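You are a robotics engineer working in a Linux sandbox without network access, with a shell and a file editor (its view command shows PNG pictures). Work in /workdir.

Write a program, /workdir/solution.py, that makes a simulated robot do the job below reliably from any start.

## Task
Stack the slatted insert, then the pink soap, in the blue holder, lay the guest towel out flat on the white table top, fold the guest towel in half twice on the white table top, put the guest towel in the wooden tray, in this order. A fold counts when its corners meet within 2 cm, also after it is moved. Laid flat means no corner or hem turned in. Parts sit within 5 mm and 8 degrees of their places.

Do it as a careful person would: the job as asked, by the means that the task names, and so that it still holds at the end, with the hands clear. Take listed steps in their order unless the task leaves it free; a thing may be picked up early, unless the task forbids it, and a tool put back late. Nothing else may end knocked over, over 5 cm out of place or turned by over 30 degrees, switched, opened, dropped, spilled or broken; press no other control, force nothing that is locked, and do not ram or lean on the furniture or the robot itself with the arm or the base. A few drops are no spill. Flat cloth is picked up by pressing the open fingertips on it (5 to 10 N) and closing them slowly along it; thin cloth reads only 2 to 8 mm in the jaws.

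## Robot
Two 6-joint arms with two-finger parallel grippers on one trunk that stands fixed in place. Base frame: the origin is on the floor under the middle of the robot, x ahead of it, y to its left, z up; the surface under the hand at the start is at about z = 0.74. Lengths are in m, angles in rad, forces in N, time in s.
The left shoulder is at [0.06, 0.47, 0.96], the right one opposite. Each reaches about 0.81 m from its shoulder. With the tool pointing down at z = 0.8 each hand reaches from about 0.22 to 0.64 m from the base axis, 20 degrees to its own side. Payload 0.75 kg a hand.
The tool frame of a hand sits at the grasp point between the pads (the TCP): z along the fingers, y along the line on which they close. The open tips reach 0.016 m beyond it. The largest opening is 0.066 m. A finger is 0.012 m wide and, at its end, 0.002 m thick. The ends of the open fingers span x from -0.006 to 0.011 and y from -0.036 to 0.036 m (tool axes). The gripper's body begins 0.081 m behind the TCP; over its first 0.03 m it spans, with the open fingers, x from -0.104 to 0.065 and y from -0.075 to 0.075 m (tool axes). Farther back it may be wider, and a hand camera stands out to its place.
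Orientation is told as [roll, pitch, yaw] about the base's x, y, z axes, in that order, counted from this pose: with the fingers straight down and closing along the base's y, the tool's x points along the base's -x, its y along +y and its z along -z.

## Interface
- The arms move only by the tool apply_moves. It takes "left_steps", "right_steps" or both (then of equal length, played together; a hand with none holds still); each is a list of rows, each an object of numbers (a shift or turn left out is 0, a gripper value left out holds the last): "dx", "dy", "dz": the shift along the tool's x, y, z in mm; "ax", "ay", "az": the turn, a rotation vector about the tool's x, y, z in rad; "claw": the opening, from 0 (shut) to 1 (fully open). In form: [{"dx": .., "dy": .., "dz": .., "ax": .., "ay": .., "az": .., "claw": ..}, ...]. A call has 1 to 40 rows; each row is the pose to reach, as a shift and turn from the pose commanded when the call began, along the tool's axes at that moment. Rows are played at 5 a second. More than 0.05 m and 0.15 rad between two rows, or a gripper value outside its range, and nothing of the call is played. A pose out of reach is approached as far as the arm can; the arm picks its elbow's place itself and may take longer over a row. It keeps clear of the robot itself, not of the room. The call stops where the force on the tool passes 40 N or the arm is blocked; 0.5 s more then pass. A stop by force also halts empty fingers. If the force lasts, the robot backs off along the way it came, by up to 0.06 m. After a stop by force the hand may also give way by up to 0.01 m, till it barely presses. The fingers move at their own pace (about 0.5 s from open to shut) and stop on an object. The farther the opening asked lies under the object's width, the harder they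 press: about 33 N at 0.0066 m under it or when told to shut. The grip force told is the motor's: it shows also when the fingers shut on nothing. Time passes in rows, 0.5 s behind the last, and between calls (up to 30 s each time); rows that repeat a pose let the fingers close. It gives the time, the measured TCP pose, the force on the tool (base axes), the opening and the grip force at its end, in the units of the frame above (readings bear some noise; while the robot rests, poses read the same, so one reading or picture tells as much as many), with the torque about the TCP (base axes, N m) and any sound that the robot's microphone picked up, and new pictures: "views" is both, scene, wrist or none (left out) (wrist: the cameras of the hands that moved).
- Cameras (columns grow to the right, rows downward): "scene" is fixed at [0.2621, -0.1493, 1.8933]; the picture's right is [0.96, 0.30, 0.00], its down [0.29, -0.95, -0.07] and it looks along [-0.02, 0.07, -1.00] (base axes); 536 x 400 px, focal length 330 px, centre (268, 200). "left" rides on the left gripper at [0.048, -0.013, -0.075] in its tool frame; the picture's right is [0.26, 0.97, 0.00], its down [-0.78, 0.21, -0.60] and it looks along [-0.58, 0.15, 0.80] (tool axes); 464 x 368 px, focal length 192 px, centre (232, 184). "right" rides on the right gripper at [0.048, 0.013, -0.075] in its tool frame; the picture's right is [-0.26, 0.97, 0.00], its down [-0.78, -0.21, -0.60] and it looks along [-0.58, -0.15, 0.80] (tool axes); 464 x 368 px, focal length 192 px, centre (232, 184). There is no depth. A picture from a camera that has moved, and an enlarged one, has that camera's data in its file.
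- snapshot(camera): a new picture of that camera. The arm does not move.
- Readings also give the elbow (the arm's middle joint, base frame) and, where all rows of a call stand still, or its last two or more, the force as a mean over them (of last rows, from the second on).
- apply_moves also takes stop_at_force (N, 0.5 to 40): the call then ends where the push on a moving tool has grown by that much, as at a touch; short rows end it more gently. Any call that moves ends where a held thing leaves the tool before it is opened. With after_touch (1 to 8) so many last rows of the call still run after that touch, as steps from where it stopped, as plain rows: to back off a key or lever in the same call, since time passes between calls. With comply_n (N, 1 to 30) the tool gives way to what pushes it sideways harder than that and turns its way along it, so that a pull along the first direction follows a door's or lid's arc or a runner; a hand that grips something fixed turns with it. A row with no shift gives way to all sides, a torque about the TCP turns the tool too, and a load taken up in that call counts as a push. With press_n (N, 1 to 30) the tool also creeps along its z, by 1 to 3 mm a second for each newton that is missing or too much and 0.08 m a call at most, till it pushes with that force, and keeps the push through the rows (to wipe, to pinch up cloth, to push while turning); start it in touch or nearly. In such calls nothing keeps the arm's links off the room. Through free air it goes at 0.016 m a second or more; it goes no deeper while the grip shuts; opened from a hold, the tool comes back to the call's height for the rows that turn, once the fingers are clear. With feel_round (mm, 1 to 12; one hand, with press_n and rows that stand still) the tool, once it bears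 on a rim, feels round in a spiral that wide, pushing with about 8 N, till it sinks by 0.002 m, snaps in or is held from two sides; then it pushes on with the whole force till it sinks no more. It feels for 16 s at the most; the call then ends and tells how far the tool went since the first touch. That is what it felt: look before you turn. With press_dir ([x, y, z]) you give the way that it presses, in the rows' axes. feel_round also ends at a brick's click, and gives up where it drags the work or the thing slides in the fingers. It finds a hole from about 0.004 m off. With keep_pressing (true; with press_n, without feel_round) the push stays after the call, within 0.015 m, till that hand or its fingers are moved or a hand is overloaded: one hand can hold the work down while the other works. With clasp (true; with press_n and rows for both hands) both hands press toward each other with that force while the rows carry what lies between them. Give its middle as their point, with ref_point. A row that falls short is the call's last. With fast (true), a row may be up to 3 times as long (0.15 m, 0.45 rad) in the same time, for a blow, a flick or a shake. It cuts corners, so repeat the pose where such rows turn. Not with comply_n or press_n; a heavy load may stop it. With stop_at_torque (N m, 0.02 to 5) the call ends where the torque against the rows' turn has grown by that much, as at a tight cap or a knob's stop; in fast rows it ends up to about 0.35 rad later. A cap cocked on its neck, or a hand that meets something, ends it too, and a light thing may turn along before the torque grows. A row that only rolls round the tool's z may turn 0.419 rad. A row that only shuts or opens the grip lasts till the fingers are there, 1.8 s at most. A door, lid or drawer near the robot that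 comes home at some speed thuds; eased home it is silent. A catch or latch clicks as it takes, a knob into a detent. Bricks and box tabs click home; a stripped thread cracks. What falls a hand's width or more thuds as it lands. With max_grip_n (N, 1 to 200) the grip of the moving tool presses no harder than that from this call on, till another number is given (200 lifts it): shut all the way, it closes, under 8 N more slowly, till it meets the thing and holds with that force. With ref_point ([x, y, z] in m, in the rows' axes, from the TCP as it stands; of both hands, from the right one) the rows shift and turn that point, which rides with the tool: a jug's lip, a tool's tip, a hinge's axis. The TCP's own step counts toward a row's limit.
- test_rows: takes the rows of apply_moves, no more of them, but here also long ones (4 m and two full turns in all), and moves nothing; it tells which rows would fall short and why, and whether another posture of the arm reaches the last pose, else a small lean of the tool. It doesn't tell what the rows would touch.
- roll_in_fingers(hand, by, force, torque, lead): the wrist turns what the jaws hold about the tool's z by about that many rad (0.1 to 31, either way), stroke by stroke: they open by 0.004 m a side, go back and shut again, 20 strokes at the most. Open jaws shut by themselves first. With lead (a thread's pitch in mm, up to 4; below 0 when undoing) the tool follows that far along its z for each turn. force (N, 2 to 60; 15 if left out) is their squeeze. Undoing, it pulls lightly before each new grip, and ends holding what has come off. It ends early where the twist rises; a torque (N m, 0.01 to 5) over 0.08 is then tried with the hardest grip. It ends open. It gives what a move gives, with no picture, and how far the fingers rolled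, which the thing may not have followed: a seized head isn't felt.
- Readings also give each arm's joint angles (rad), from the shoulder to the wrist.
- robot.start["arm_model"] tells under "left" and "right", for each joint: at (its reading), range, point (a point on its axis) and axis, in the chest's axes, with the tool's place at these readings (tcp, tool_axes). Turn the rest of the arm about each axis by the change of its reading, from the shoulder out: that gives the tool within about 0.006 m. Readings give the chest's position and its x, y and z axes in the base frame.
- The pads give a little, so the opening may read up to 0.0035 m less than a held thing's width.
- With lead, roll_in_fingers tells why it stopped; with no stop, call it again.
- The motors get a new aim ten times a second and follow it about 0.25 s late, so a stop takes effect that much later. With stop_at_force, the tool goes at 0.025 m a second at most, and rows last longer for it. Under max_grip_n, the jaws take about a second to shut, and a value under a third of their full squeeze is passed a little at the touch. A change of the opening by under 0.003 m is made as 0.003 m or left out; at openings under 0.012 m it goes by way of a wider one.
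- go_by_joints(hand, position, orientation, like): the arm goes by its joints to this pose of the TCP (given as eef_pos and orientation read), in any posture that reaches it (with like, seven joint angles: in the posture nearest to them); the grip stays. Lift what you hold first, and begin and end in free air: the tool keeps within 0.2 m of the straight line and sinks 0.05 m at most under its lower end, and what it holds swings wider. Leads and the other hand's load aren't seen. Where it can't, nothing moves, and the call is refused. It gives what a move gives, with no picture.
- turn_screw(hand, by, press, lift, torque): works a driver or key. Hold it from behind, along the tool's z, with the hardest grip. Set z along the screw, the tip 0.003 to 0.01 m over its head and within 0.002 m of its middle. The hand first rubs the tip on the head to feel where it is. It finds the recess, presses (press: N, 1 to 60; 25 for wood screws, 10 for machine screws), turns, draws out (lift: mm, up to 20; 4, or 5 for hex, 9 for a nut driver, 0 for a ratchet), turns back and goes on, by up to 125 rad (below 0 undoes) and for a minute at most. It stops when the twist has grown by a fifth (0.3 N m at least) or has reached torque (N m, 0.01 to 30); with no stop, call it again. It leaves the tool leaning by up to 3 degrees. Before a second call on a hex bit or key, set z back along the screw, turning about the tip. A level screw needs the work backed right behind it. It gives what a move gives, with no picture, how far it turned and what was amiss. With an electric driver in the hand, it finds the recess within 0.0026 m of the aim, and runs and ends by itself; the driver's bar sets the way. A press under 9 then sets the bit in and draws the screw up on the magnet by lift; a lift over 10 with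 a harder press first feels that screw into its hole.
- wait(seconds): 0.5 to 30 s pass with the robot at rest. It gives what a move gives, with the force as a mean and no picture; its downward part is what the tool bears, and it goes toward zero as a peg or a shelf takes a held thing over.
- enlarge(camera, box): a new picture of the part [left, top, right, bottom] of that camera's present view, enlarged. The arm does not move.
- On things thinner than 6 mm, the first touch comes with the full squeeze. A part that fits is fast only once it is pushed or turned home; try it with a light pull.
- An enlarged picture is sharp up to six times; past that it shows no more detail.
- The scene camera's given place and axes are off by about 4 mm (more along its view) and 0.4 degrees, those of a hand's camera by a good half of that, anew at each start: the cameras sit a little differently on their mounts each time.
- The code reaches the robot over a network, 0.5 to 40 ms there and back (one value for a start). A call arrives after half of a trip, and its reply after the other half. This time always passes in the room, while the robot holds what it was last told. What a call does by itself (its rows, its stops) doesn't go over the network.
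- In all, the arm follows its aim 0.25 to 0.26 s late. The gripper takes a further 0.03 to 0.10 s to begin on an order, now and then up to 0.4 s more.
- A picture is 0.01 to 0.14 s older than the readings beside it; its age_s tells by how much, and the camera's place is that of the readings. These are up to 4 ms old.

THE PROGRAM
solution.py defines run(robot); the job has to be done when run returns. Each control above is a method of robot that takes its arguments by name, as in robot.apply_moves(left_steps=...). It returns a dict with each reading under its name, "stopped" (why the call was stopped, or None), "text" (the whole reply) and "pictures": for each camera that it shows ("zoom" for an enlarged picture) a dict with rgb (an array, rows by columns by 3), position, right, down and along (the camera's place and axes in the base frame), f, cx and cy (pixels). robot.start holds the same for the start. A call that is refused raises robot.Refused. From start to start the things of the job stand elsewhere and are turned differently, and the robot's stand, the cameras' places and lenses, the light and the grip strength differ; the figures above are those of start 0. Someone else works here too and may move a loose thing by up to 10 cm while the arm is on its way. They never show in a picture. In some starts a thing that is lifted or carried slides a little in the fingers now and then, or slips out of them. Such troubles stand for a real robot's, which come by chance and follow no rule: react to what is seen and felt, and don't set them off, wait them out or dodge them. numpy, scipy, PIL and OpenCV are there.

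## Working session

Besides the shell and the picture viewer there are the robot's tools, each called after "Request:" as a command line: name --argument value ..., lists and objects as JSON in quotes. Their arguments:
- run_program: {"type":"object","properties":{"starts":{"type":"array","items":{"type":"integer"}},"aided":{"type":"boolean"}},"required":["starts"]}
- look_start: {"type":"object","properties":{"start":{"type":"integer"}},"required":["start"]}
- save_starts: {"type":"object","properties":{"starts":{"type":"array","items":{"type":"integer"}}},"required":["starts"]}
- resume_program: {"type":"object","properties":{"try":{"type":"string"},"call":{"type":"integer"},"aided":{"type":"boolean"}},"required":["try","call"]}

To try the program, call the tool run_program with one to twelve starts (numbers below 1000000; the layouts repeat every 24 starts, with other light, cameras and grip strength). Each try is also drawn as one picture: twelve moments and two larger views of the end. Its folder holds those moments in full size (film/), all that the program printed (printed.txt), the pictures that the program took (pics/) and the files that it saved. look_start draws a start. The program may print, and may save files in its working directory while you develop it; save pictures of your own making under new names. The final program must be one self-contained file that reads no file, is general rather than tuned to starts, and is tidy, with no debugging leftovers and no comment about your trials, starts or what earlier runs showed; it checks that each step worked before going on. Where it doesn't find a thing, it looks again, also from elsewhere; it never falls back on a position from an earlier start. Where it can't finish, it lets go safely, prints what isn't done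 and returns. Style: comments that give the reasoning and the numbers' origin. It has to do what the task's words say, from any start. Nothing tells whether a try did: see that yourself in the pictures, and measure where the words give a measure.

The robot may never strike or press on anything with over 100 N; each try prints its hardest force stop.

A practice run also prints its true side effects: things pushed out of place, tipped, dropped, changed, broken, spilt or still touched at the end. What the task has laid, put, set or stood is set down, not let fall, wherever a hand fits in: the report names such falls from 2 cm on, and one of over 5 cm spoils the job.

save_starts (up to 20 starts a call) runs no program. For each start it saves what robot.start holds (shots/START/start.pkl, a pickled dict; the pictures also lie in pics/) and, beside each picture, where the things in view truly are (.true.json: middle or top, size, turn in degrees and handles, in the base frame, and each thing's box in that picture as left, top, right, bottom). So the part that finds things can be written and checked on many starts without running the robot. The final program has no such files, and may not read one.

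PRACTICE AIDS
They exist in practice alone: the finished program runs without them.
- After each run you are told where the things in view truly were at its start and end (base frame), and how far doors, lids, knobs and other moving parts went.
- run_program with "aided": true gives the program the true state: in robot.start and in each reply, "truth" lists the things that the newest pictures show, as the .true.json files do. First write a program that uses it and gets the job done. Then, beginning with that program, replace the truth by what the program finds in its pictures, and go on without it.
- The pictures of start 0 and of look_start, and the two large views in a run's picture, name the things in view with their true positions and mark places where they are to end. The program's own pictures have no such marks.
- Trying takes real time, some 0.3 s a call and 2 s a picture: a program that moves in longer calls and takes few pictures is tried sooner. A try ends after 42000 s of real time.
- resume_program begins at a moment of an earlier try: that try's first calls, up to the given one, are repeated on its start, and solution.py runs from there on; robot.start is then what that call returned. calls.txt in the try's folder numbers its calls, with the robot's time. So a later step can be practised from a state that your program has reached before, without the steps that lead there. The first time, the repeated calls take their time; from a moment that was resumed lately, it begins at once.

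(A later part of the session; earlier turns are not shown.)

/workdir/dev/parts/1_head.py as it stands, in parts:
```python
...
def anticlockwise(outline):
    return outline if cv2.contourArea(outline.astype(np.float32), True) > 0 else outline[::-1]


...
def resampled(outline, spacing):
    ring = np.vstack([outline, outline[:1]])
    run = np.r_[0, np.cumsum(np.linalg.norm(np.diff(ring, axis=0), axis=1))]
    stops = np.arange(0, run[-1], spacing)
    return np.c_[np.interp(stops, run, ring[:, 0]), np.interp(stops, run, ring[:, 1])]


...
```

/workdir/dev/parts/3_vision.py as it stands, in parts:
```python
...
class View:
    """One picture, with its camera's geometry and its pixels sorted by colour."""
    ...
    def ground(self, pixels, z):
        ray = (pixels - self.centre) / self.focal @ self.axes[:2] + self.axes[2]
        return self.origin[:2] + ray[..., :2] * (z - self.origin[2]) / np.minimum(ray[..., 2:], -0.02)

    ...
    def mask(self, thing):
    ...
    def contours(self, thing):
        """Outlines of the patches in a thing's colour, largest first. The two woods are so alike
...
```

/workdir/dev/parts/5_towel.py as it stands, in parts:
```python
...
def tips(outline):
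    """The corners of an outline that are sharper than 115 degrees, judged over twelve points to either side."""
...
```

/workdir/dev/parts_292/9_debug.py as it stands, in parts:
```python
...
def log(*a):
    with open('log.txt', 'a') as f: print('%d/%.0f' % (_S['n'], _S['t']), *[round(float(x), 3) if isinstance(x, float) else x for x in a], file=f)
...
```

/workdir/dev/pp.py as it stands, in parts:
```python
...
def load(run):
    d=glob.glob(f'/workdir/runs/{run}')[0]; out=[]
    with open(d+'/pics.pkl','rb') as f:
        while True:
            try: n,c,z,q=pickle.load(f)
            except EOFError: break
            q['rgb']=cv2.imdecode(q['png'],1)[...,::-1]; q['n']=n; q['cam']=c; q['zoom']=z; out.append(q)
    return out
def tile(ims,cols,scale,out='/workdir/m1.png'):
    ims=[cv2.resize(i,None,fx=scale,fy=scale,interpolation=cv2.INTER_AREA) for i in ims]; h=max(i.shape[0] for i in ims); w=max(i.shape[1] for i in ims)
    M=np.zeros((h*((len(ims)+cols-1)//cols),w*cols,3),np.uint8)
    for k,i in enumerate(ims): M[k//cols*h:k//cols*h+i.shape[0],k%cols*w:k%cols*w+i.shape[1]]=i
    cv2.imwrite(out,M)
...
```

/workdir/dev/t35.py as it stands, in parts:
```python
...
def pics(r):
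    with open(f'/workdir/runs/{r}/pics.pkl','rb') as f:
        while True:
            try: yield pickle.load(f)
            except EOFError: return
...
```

View /workdir/m1.png

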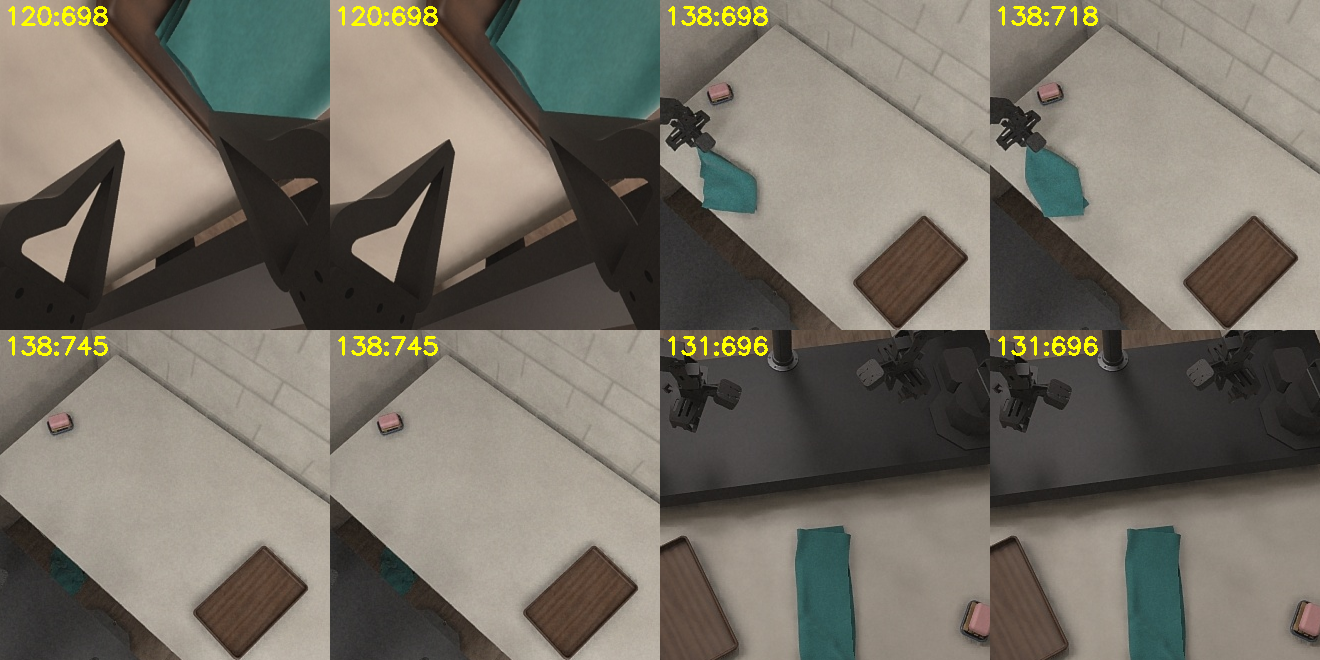

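```bash
cd /workdir; cat > dev/dr.py <<'E'
"dr.py runs: diagonal draws as gap/span, * = after REDO"
import sys,glob,re
for a in sys.argv[1:]:
  for d in sorted(glob.glob(f'/workdir/runs/{a}*')):
    o='';g=None
    for l in open(d+'/log.txt'):
        t=l.split(' ',1)[1].strip()
        if 'REDO' in t: o+=' | '
        if t.startswith('gaps'): g=re.findall(r'\d+',t)
        if t.startswith('span'): o+='%s/%s '%(g and g[0],re.findall(r'\d+|None',t)[0][:2]); g=None
        if t.startswith('peak') and not o.endswith('P '): o+='P '
    print(d[-12:].split('start')[1],o)
E
python3 dev/dr.py 283 292 305; grep -E "^(69[0-9])/" runs/305_start120/log.txt | cut -c1-200 | tail -4;  grep -E "^(72[0-9]|7[3-9][0-9]|8[0-9][0-9]|9[0-9][0-9]|1[0-3][0-9][0-9])/" runs/305_start131/log.txt | grep "!! right" | awk '{print $1,$10,$11,$12,$13}' | uniq -f1 -c | head -8
python3 - <<'E'
import sys,pickle; sys.path.insert(0,'/workdir/dev'); from pp import *
exec(open('/workdir/dev/t35.py').read().split("def pics")[0])
r='305_start120'; x=pickle.load(open(f'/workdir/runs/{r}/top.pkl','rb')); n=x[0]
with open(f'/workdir/runs/{r}/pics.pkl','rb') as f:
    while True:
        k,c,z,q=pickle.load(f)
        if k==n: break
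q['rgb']=cv2.imdecode(q['png'],1)[...,::-1]; v=View(q,x[3]); v.origin,v.axes=x[1],x[2]; print(x[1],x[4],x[6])
o=resampled(anticlockwise(v.ground(v.contours('towel')[0],.758)),.0003); print(tips(o))
im=np.ascontiguousarray(q['rgb'][...,::-1]); im2=im.copy(); im2[v.mask('towel')>0,1]=255; im2[v.hidden,2]=255; tile([im,im2],2,1)
E
```

```text
75 36/45 P  | 59/37 50/38 25/46 P 39/46 P 109/43 25/45 P  | 59/32 59/37 48/38 62/44 P  | 31/38 39/41 36/43 56/44 P 20/43 28/43 
82 57/43 19/46 P 30/44 P  | 65/32 39/36 42/44 P  | 36/27 42/41 56/46 P  | 
86 27/43 40/44 P  | 132/18 40/38 54/36 50/46 P  | 117/19 60/42 27/45 P  | 69/31 85/38 43/43 93/42 30/45 P 
87 62/29 31/46 P  | 64/34 39/45 P 
90 65/39 40/44 P  | 45/38 40/46 P  | 45/38 22/47 P  | 53/37 25/45 P  | 43/39 22/46 P 55/38 50/39 43/42 35/41 37/43 85/41 
103 61/43 38/39 49/41 41/43 119/44 P  | 106/19 50/45 P 41/44 P  | 86/28 40/35 85/37 25/45 P 
107 29/44 P  | 109/19 38/40 54/41 30/41 56/45 P  | 86/19 44/46 P 25/45 P  | 82/30 37/34 41/45 P  | 90/22 29/46 P  | 84/30 54/36 52/38 20/46 P 
109 66/41 42/47 P  | 116/19 46/41 40/39 50/38 36/47 P  | 50/38 50/39 24/43 27/43 53/37 60/34 42/44 P  | 85/28 62/36 24/45 P  | 87/31 56/35 58/38 50/36 62/38 27/38 39/41 27/45 P 
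112 61/36 27/42 26/45 P  | 128/17 32/42 40/45 P  | 118/17 48/39 37/42 61/45 P 24/44 P  | 30/39 22/46 P  | 61/33 26/46 P 30/46 P  | 54/32 46/37 35/46 P  | 90/31 80/36 
116 68/44 P  | 114/19 34/41 36/46 P  | 116/19 49/45 P  | 110/19 78/41 40/46 P  | 123/32 27/46 P 
97 50/46 P  | 126/19 34/40 39/43 28/45 P  | 134/18 34/44 P  | 120/19 45/41 45/45 P 34/44 P  | 87/31 31/36 31/36 39/40 25/40 22/44 22/46 P 
120 81/40 39/45 P  | 72/21 30/44 P 
125 80/42 40/46 P  | 112/20 35/46 P  | 70/32 53/39 55/45 P  | 123/41 35/46 P  | 70/34 43/14 35/37 53/42 37/46 P  | 57/38 47/39 63/37 25/46 P 53/47 P  | 60/32 40/38 55/38 53/38 40/43 112/41 40/41 97/39 32/43 45/44 43/42 63/40 67/42 40/36 43/37 45/46 P  | 110/20 30/44 P  | 60/34 40/45 P 20/46 P 25/46 P  | 70/30 27/36 45/32 27/45 P 
131 34/41 54/47 P  | 71/19 24/47 P  | 48/37 27/46 P 
138 62/41 41/44 P  | 49/34 57/37 27/42 46/43 38/46 14/46 P  | 86/19 59/29 54/30 22/18 
694/936   size 2 [205, 152] [151, 148] 0.913
696/936 survey scene t [386, -443, 137] 0.86 e[11, -7, -3]
696/936   extent [106, 79] 6
699/940 SETBACK the corners do not show
      1 724/1015 8: joint 6 at
      3 744/1042 7: joint 6 at
      1 799/1116 6: joint 6 at
      1 817/1139 7: joint 6 at
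      1 838/1166 6: joint 6 at
      3 857/1190 4: the arm can't
      1 913/1258 6: the arm can't
      1 931/1282 5: the arm can't
[ 0.47519222 -0.36750965  0.94012126] [ 0.48116038 -0.35548613] [[ 0.471 -0.357  0.758]
 [ 0.462 -0.356  0.762]
 [ 0.457 -0.361  0.769]
 [ 0.463 -0.356  0.749]]
[Tip(xy=array([ 0.48310956, -0.36265309]), inward=np.float64(-2.2673875206625285), angle=np.float64(1.7069346716321454)), Tip(xy=array([ 0.39685346, -0.37026551]), inward=np.float64(-0.19617368213284303), angle=np.float64(0.7593455658029955)), Tip(xy=array([ 0.46459178, -0.41289798]), inward=np.float64(1.6956954264452089), angle=np.float64(1.7696281974310848))]
```

View /workdir/m1.png

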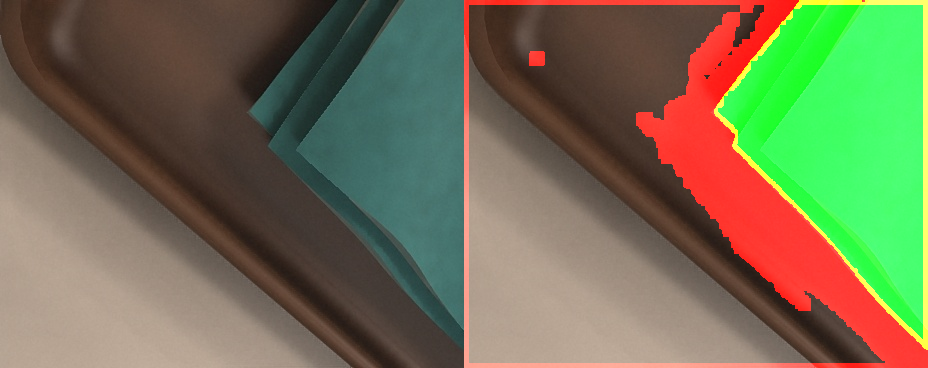

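```bash
cd /workdir; grep -m6 "survey\|slide" runs/305_start125/log.txt | cut -c1-230; tail -22 runs/305_start125/log.txt | cut -c1-230
```

```text
7/6 survey scene t [496, -392, 444] 1.00 e[0, 0, 8]
11/6 survey scene h [699, 299, 533] 0.87 e[-3, -5, 9] i [547, 296, 1483] 0.95 e[-2, -5, -1] s [592, 34, 1043] 0.93 e[-1, -3, 13]
11/6 slide holder left [ 0.699  0.299  0.746 -0.261  0.343 -0.092] [ 0.6    0.5    0.746 -0.261  0.193 -0.052]
32/36 survey scene h [597, 493, 502] 0.86 e[-4, -6, -4] i [547, 296, 1485] 0.95 e[-2, -5, 2] s [592, 34, 1042] 0.93 e[-1, -3, 12]
61/73 survey scene h [597, 493, 503] 0.79 e[-4, -6, 14] i [596, 491, 496] 0.96 e[-4, -7, -10] s [592, 34, 1042] 0.93 e[-1, -3, 12]
64/73 survey scene h [597, 493, 503] 0.78 e[-4, -6, 14] i [596, 491, 496] 0.96 e[-4, -7, -10] s [592, 34, 1043] 0.93 e[-1, -3, 13]
2724/4128   sides [370, 276, 392, 267] [4, 2, 8, 11]
2724/4128   pair [498, 192] [502, -200] 392 1.654 1.708 [True, True]
2724/4128   pair [239, 192] [230, -187] 379 1.032 1.635 [False, False]
2726/4132   tie l True [-2, 0, 0, -2, 0, 4] rest [0, 1] 43
2727/4132   tie r True [-1, 3, 0, -3, -5, 2] rest [0, 1] 45
2732/4138   bear 2.0 [742, 739] [6.6, 9.5]
2733/4138   pinch ('l', [488, 181, 740, -2272, 0, 0], [-1, 2, 2], 3.7) ('r', [493, -188, 740, 2274, 0, 0], [-2, -2, -1], 10.5)
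2735/4143   gaps [25, 27]
2744/4160 survey scene h [598, 494, 512] 0.51 e[-3, -5, 24] i [596, 492, 488] 0.54 e[-4, -6, -18] s [598, 492, 504] 0.96 e[-4, -7, 15]
2744/4160 push [0.598 0.494 0.512] [0.699 0.299 0.533] 4.357 [ 0.572  0.502  0.748 -0.308  0.286 -0.091] [ 0.705  0.33   0.748 -0.424  0.273 -0.123]
2746/4165   sees soap [0, 0, 12] 1.11
2746/4165   tie l True [1, 0, -2, -5, 2, -1] rest [0, 1] 111
2753/4187 survey scene h [729, 333, 455] 0.53 e[-3, -4, 1] i [728, 331, 443] 0.54 e[-4, -5, -11] s [729, 333, 453] 0.96 e[-4, -5, 17]
2753/4187 push [0.729 0.333 0.455] [0.699 0.299 0.533] 3.962 [ 0.704  0.343  0.748 -0.372  0.279 -0.109] [ 0.714  0.329  0.748 -0.372  0.466 -0.182]
2755/4193   sees soap [0, -1, -8] 0.87
2755/4193   tie l True [-1, 1, 2, 2, 5, -4] rest [0, 1] 87
2761/4207 survey scene h [737, 332, 551] 0.54 e[-3, -4, 10] i [736, 329, 534] 0.53 e[-4, -6, -7] s [737, 331, 548] 0.96 e[-4, -5, 7]
2761/4207 push [0.737 0.332 0.551] [0.699 0.299 0.533] 4.547 [ 0.711  0.339  0.748 -0.267  0.289 -0.079] [ 0.713  0.336  0.748 -0.267  0.482 -0.132]
2763/4213   sees soap [1, 0, -9] 0.83
2763/4213   tie l True [-1, 0, 0, 4, -1, -1] rest [0, 1] 83
2769/4227 survey scene h [744, 332, 640] 0.55 e[-3, -4, 11] i [743, 329, 619] 0.54 e[-4, -6, -10] s [744, 331, 628] 0.95 e[-4, -5, 0]
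2769/4227 SETBACK no push would bring the holder nearer to where it stood
```

```bash
cd /workdir/dev; wc -l parts/*.py; cat parts/1_head.py parts/2_motion.py
```

```text
  114 parts/1_head.py
  270 parts/2_motion.py
  307 parts/3_vision.py
  212 parts/4_stack.py
  592 parts/5_towel.py
   41 parts/6_main.py
   64 parts/9_debug.py
 1600 total
"""Stack insert and soap in the holder, spread the towel, fold it twice and put it in the tray.

The scene camera's picture is the map; before every touch a hand camera ties the hand to it.
Each stage is a loop of look, act, look again, so a miss, a slip or a moved thing is met by
going on from what is then seen.

A pose is [x, y, z, yaw, lean x, lean y]: the point between the fingertips, the heading of the
gripper's front (the side opposite its camera) and the way in which the fingers lean.
A spot is [x, y, yaw]: the middle of a thing and the heading of its long side.
"""
from collections import namedtuple
from contextlib import suppress
from copy import copy
from itertools import combinations, dropwhile, product

import cv2
import numpy as np
from scipy.ndimage import map_coordinates
from scipy.optimize import least_squares
from scipy.spatial import cKDTree
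from scipy.spatial.transform import Rotation as Rot

TABLE_Z = 0.74


class Setback(Exception):
    """A step did not work; the hands let go and the stage looks again."""


# ------------------------------------------------------------------ plane geometry

def unit(v):
    v = np.asarray(v, float)
    return v / max(np.linalg.norm(v), 1e-9)


def heading(v):
    return float(np.arctan2(v[1], v[0]))


def along(angle):
    return np.array([np.cos(angle), np.sin(angle)])


def across(angle):
    return along(angle + np.pi / 2)


def wrap(angle, period=2 * np.pi):
    return (angle + period / 2) % period - period / 2


def dist(a, b):
    return float(np.hypot(a[0] - b[0], a[1] - b[1]))


def cross(a, b):
    return a[..., 0] * b[..., 1] - a[..., 1] * b[..., 0]


def off_segment(points, a, b):
    """Distances of points from the segment a-b; the arguments broadcast."""
    share = np.sum((points - a) * (b - a), -1) / np.maximum(np.sum((b - a) ** 2, -1), 1e-12)
    return np.linalg.norm(points - a - np.clip(share, 0, 1)[..., None] * (b - a), axis=-1)


def area(outline):
    return cv2.contourArea(outline.astype(np.float32))


def anticlockwise(outline):
    return outline if cv2.contourArea(outline.astype(np.float32), True) > 0 else outline[::-1]


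def hull(points):
    return points[cv2.convexHull(points.astype(np.float32), returnPoints=False)[:, 0]]


def resampled(outline, spacing):
    ring = np.vstack([outline, outline[:1]])
    run = np.r_[0, np.cumsum(np.linalg.norm(np.diff(ring, axis=0), axis=1))]
    stops = np.arange(0, run[-1], spacing)
    return np.c_[np.interp(stops, run, ring[:, 0]), np.interp(stops, run, ring[:, 1])]


def fit_line(points):
    """A point on the line and its direction; points over 1.5 mm off count less."""
    vx, vy, x, y = cv2.fitLine((points * 1000).astype(np.float32), cv2.DIST_HUBER, 1.5, 0.01, 0.001).ravel()
    return np.array([x, y], float) / 1000, np.array([vx, vy], float)


def meet(a, b):
    return a[0] + a[1] * cross(b[0] - a[0], b[1]) / (cross(a[1], b[1]) or 1e-9)


def bounding_box(outline):
    """Spot, length and width of the smallest rectangle round an outline."""
    (x, y), (w, h), degrees = cv2.minAreaRect((outline * 1000).astype(np.float32))
    angle = wrap(np.radians(degrees) + (np.pi / 2 if h > w else 0), np.pi)
    return np.array([x / 1000, y / 1000, angle]), max(w, h) / 1000, min(w, h) / 1000


def quadrangle(outline):
    """Where lines through an outline's four sides meet: near left, near right, far right, far left."""
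    spot, length, width = bounding_box(outline)
    d, lines = outline - spot[:2], []
    for k in range(4):
        out = along(spot[2] + k * np.pi / 2)
        span, depth = (width, length) if k % 2 == 0 else (length, width)
        side = outline[(d @ out > depth / 4) & (abs(cross(out, d)) < span / 2 - 0.02)]
        lines.append(fit_line(side) if len(side) > 5 else (spot[:2] + out * depth / 2, across(heading(out))))
    corners = np.array([meet(lines[k - 1], lines[k]) for k in range(4)])
    right, left = (pair[np.argsort(pair[:, 0])] for pair in np.split(corners[np.argsort(corners[:, 1])], 2))
    return np.array([left[0], right[0], right[1], left[1]])
# ------------------------------------------------------------------ the arms

HANDS = LEFT, RIGHT = 'left', 'right'
SIDE, OTHER = {LEFT: 1.0, RIGHT: -1.0}, {LEFT: RIGHT, RIGHT: LEFT}
SHOULDER = {h: np.array([0.06, 0.47 * SIDE[h], 0.96]) for h in HANDS}
UPPER_ARM, FOREARM, WRIST_TO_TCP, ELBOW_BEND = 0.3059, 0.300, 0.1997, 0.1963  # from the arm model's joint points
STRETCH, SHOULDER_STOP = 0.587, 1.195  # the farthest that the wrist gets from the shoulder; that joint's range, less its bias
TIP, OPEN = 0.016, 0.066  # how far the fingertips reach beyond the TCP; the full opening
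DOWN = np.diag([-1.0, 1.0, -1.0])  # the tool's axes at orientation zero
GRIP = 15.0  # N: holds cloth and parts, and neither kinks the one nor dents the other

# Per joint, as measured from commands against readings: the lag by friction (rad) and the stiffness (N m/rad).
FRICTION = np.array([0.005, 0.011, 0.011, 0.002, 0.006, 0.008])
STIFFNESS = np.array([43.0, 265.0, 227.0, 10.4, 37.0, 10.4])
# An arm's bias is how far its six joints stand from their readings, and how far the map is shifted
# against it. The first row is its spread at the start, the second its change from place to place.
BIAS_SPREAD = np.array([0.020, 0.015, 0.015, 0.070, 0.020, 0.100, 0.008, 0.008, 0.005])
BIAS_DRIFT = np.array([0.002, 0.002, 0.002, 0.008, 0.005, 0.008, 0.002, 0.002, 0.001])


def pose(xy, z, yaw, lean=(0.0, 0.0)):
    return np.array([xy[0], xy[1], z, yaw, lean[0], lean[1]], float)


def shifted(p, dx=0.0, dy=0.0, dz=0.0):
    return p + [dx, dy, dz, 0, 0, 0]


def at_height(p, z):
    return shifted(p, dz=z - p[2])


def azimuth(hand, xy):
    return heading(np.asarray(xy)[:2] - SHOULDER[hand][:2])


def easy_yaw(hand, xy, yaw, period=2 * np.pi):
    """Of the yaws that come to the same, the one that twists the wrist least."""
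    return azimuth(hand, xy) + wrap(yaw - azimuth(hand, xy), period)


def frame(p):
    """A pose as TCP and tool axes."""
    axes = (Rot.from_rotvec([p[5], -p[4], 0]) * Rot.from_euler('z', p[3])).as_matrix() @ DOWN
    return p[:3] - TIP * axes[:, 2], axes


def pose_of(tip, axes):
    lean = unit(axes[:2, 2]) * np.arccos(np.clip(-axes[2, 2], -1, 1))
    upright = Rot.from_rotvec([-lean[1], lean[0], 0]).as_matrix() @ axes @ DOWN
    return pose(tip, tip[2], heading(upright[:, 0]), lean)


def rolled(p, angle):
    """The pose, turned about the base's y through the fingertips."""
    return pose_of(p, Rot.from_euler('y', angle).as_matrix() @ frame(p)[1])


def step_between(a, b):
    """Shift and turn from one frame to another, in the first one's axes."""
    return (b[0] - a[0]) @ a[1], Rot.from_matrix(a[1].T @ b[1]).as_rotvec()


def inverse(hand, tcp, axes):
    w = tcp - WRIST_TO_TCP * axes[:, 2] - SHOULDER[hand]
    elbow = np.arccos(np.clip((w @ w - UPPER_ARM ** 2 - FOREARM ** 2) / (2 * UPPER_ARM * FOREARM), -1, 1))
    upper = np.arctan2(np.hypot(w[0], w[1]), w[2]) - heading([UPPER_ARM, 0] + FOREARM * along(elbow))
    m = Rot.from_euler('ZY', [heading(w), upper + elbow]).as_matrix().T @ axes
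    return np.array([heading(w), upper - ELBOW_BEND, elbow + ELBOW_BEND,
                     heading(m[:, 2]), np.arccos(np.clip(m[2, 2], -1, 1)), np.arctan2(m[2, 1], -m[2, 0])])


def forward(hand, q):
    upper = Rot.from_euler('ZY', [q[0], q[1] + ELBOW_BEND]).as_matrix()
    fore = Rot.from_euler('ZY', [q[0], q[1] + q[2]]).as_matrix()
    axes = fore @ Rot.from_euler('ZYZ', q[3:]).as_matrix()
    return SHOULDER[hand] + UPPER_ARM * upper[:, 2] + FOREARM * fore[:, 2] + WRIST_TO_TCP * axes[:, 2], axes


def sag(q):
    """What shoulder and elbow need on top of their angles to carry the arm, fitted to readings at rest."""
    upper, fore = np.sin(q[1] + ELBOW_BEND), np.sin(q[1] + q[2])
    return np.array([0, -0.012 * upper - 0.010 * fore, -0.011 * fore, 0, 0, 0])


def yielding(hand, q, force):
    """What the joints need on top of their angles to press down with that force."""
    if not force:
        return np.zeros(6)
    levers = (np.array([forward(hand, q + d)[0][2] for d in np.eye(6) * 1e-4]) - forward(hand, q)[0][2]) / 1e-4
    return -force * levers / STIFFNESS


def stretch(hand, p):
    tcp, axes = frame(p)
    return np.linalg.norm(tcp - WRIST_TO_TCP * axes[:, 2] - SHOULDER[hand])


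def reachable(hand, p):
    return stretch(hand, p) <= STRETCH and inverse(hand, *frame(p))[1] <= SHOULDER_STOP


def within_reach(hand, p):
    """The pose, leaning away from the shoulder by as much more as the arm needs to get there."""
    out = np.r_[0, 0, 0, 0, along(azimuth(hand, p))]
    low, high = 0.0, 0.0 if reachable(hand, p) else 1.3
    while high - low > 1e-3:
        middle = (low + high) / 2
        low, high = (low, middle) if reachable(hand, p + out * middle) else (middle, high)
    return p + out * high


class Arms:
    """Moves the hands through poses of the map, allowing for soft joints and for false readings."""

    def __init__(self, robot):
        self.robot, self.reply = robot, robot.wait(seconds=0.5)
        self.bias = {h: np.zeros(9) for h in HANDS}
        self.doubt = {h: np.diag(BIAS_SPREAD ** 2) for h in HANDS}
        self.aim, self.command, self.lag = {}, {}, {}
        self.holding = set()
        for h in HANDS:
            self.anchor(h)

    def reading(self, hand):
        axes = Rot.from_euler('xyz', self.reply[hand + '_orientation']).as_matrix() @ DOWN
        return np.array(self.reply[hand + '_eef_pos'], float), axes

    def true_frame(self, hand, bias):
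        tcp, axes = forward(hand, inverse(hand, *self.reading(hand)) + bias[:6])
        return tcp + bias[6:], axes

    def where(self, hand):
        tcp, axes = self.true_frame(hand, self.bias[hand])
        p = pose_of(tcp + TIP * axes[:, 2], axes)
        return pose(p, p[2], easy_yaw(hand, p, p[3]), p[4:])

    def gap(self, hand):
        return self.reply[hand + '_finger_gap']

    def joints(self, hand, p):
        """What the joints read when the hand is at that pose."""
        bias = self.bias[hand]
        return inverse(hand, *frame(within_reach(hand, shifted(p, *-bias[6:])))) - bias[:6]

    def anchor(self, hand):
        """Rows count from the commanded pose, which no reading tells; this reckons it from the hand's place."""
        q = inverse(hand, *self.reading(hand))
        self.command[hand], self.aim[hand], self.lag[hand] = forward(hand, q + sag(q)), self.where(hand), np.zeros(6)

    def row(self, hand, goal, gap):
        shift, turn = step_between(self.command[hand], goal)
        row = dict(zip(('dx', 'dy', 'dz', 'ax', 'ay', 'az'), np.r_[shift * 1000, turn].tolist()))
        return row if gap is None else {**row, 'claw': gap / OPEN}

    def play(self, frames, gap=None):
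        """Commands a list of frames for each hand, halving steps that are too long for a row. Any stop is a setback."""
        frames, k = {h: [self.command[h]] + f for h, f in frames.items()}, 1
        while k < max(map(len, frames.values())):
            steps = {h: step_between(f[k - 1], f[k]) for h, f in frames.items()}
            if all(np.linalg.norm(shift) < 0.048 and np.linalg.norm(turn) < 0.14 for shift, turn in steps.values()):
                k += 1
                continue
            for h, f in frames.items():
                f.insert(k, ((f[k - 1][0] + f[k][0]) / 2, f[k - 1][1] @ Rot.from_rotvec(steps[h][1] / 2).as_matrix()))
        for i in range(1, k, 40):
            rows = {h + '_steps': [self.row(h, goal, gap) for goal in f[i:i + 40]] for h, f in frames.items()}
            self.reply = self.robot.apply_moves(max_grip_n=GRIP, **rows)
            stop, short = self.reply['stopped'], any('out of reach' in key for key in self.reply)
            for h, f in frames.items():
                self.command[h] = goal = f[i:i + 40][-1]
                if stop or short:  # either one ends the call for both hands
                    log('  !!', h, stop, [v for k, v in self.reply.items() if 'out of reach' in k], self.aim[h], self.where(h))  #D
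                    self.anchor(h)
                    stop = stop or (np.linalg.norm(goal[0] - self.command[h][0]) > 0.025 and 'out of reach')
            if stop:
                raise Setback(f'the move stopped: {stop}')

    def move(self, paths, step=0.03, gap=None, force=0.0):
        """Takes each hand through its poses in step with the other, by so much a row, pressing down with that force."""
        paths = {h: np.vstack([self.aim[h], p]) for h, p in paths.items()}
        legs = np.diff(list(paths.values()), axis=1)
        turns = abs(legs[..., 3]) + np.linalg.norm(legs[..., 4:], axis=2)
        counts = np.maximum(np.linalg.norm(legs[..., :3], axis=2) / step, turns / 0.1).max(0).astype(int) + 1
        frames = {h: [] for h in paths}
        for h, path in paths.items():
            last = self.joints(h, path[0])
            for p in np.vstack([np.linspace(a, b, n + 1)[1:] for a, b, n in zip(path, path[1:], counts)]):
                q = self.joints(h, p)
                self.lag[h] = np.clip(self.lag[h] + (q - last) * 4, -FRICTION, FRICTION)  # lead each joint on its way
                frames[h].append(forward(h, q + sag(q) + self.lag[h] + yielding(h, q, force)))
                last = q
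            self.aim[h] = path[-1]
        self.play(frames, gap)

    def settle(self, hand):
        """Nudges the joints that friction has left short, till the hand is within 1.5 mm."""
        for _ in range(3):
            if np.linalg.norm((self.where(hand) - self.aim[hand])[:3]) <= 0.0015:
                break
            want, command = self.joints(hand, self.aim[hand]), inverse(hand, *self.command[hand])
            error = want - inverse(hand, *self.reading(hand))
            breakaway = want + sag(want) + np.sign(error) * FRICTION * 0.8
            goal = np.where((breakaway - command - error) * error > 0, breakaway, command + error)
            self.play({hand: [forward(hand, np.where(abs(error) > 0.0015, goal, command))]})

    def creep(self, hand, goal, gap):
        """Goes to a pose by 6 mm at a time, each step making up for the height that friction has cost so far."""
        trim = 0.0
        for p in np.linspace(self.aim[hand], goal, int(dist(self.aim[hand], goal) / 0.006) + 2)[1:]:
            self.move({hand: shifted(p, dz=trim)}, gap=gap)
            trim += p[2] - self.where(hand)[2]
        log('  creep', mm(trim), mm(self.where(hand) - goal))  #D

    def bear(self, hands, force):
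        """Sinks till the hands rest on something, then presses with that force. Friction alone can halt
        a hand in mid-air, so the push grows from 2 N till a halt comes with a force to show for it."""
        push = 2.0
        for _ in range(25):
            before = {h: self.where(h)[2] for h in hands}
            self.aim.update({h: at_height(self.aim[h], before[h]) for h in hands})
            self.move({h: shifted(self.aim[h], dz=-0.001) for h in hands}, force=push)
            if all(before[h] - self.where(h)[2] < 0.0005 for h in hands):
                if push > 4 or all(self.reply[h + '_contact_force'][2] > 2.2 for h in hands):
                    break
                push += 1.5
        log('  bear', push, mm([self.where(h)[2] for h in hands]), [self.reply[h + '_contact_force'][2] for h in hands])  #D
        for _ in range(1 + int(force / 10)):  # cloth gives under a hard press, which takes the press away again
            for h in hands:
                self.aim[h], self.lag[h] = at_height(self.aim[h], self.where(h)[2]), np.zeros(6)
            self.move({h: self.aim[h] for h in hands}, force=force)

    def jaws(self, hands, gap):
        self.reply = self.robot.apply_moves(max_grip_n=GRIP, **{h + '_steps': [{'claw': gap / OPEN}] for h in hands})
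        self.holding = self.holding - set(hands) if gap else self.holding | set(hands)

    def park(self, hands=HANDS, place=(0.07, 0.23)):
        """Lifts the hands clear and takes them over the robot's own platform, where they hide nothing. They
        go round the shoulder 0.3 m out, as any nearer the elbow swings out backwards, where a wall may be.
        The last call names the pose outright: that sets the reckoned command right, and unflips a wrist."""
        goals = {h: pose([place[0], place[1] * SIDE[h]], 0.97, -1.2 * SIDE[h]) for h in hands}
        paths = {}
        for h, p in goals.items():
            if dist(self.aim[h], p) > 0.001:
                half = at_height((self.aim[h] + p) / 2, p[2])
                half = shifted(half, *along(azimuth(h, half)) * max(0.3 - dist(half, SHOULDER[h]), 0))
                paths[h] = [at_height(self.aim[h], max(self.aim[h][2], 0.87)), half, p]
        if paths:
            self.move(paths)
        for h in paths:
            tcp, axes = self.command[h]
            posture = np.insert(self.joints(h, goals[h]) * [-SIDE[h], 1, 1, -SIDE[h], 1, -SIDE[h]], 2, 0)
            before = self.where(h)  #D
            self.reply = self.robot.go_by_joints(hand=h, position=tcp.tolist(), like=posture.tolist(),
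                                                 orientation=Rot.from_matrix(axes @ DOWN).as_euler('xyz').tolist())
            if np.linalg.norm((self.where(h) - before)[:3]) > .004: log('  reanchor', h, mm(self.where(h) - before))  #D

    def let_go(self):
        """Sets down whatever is held, where it is, and parks."""
        for h in HANDS:
            self.aim[h] = self.where(h)
        for h in [h for h in HANDS if h in self.holding or self.gap(h) < 0.03]:
            with suppress(Setback, self.robot.Refused):
                if self.gap(h) > 0.001:
                    self.move({h: at_height(self.aim[h], min(self.aim[h][2], 0.78))}, step=0.015)
                if self.gap(h) > 0.03:
                    self.bear([h], 0.0)
            self.jaws([h], min(self.gap(h) + 0.03, OPEN))
        with suppress(Setback, self.robot.Refused):
            self.park()
```

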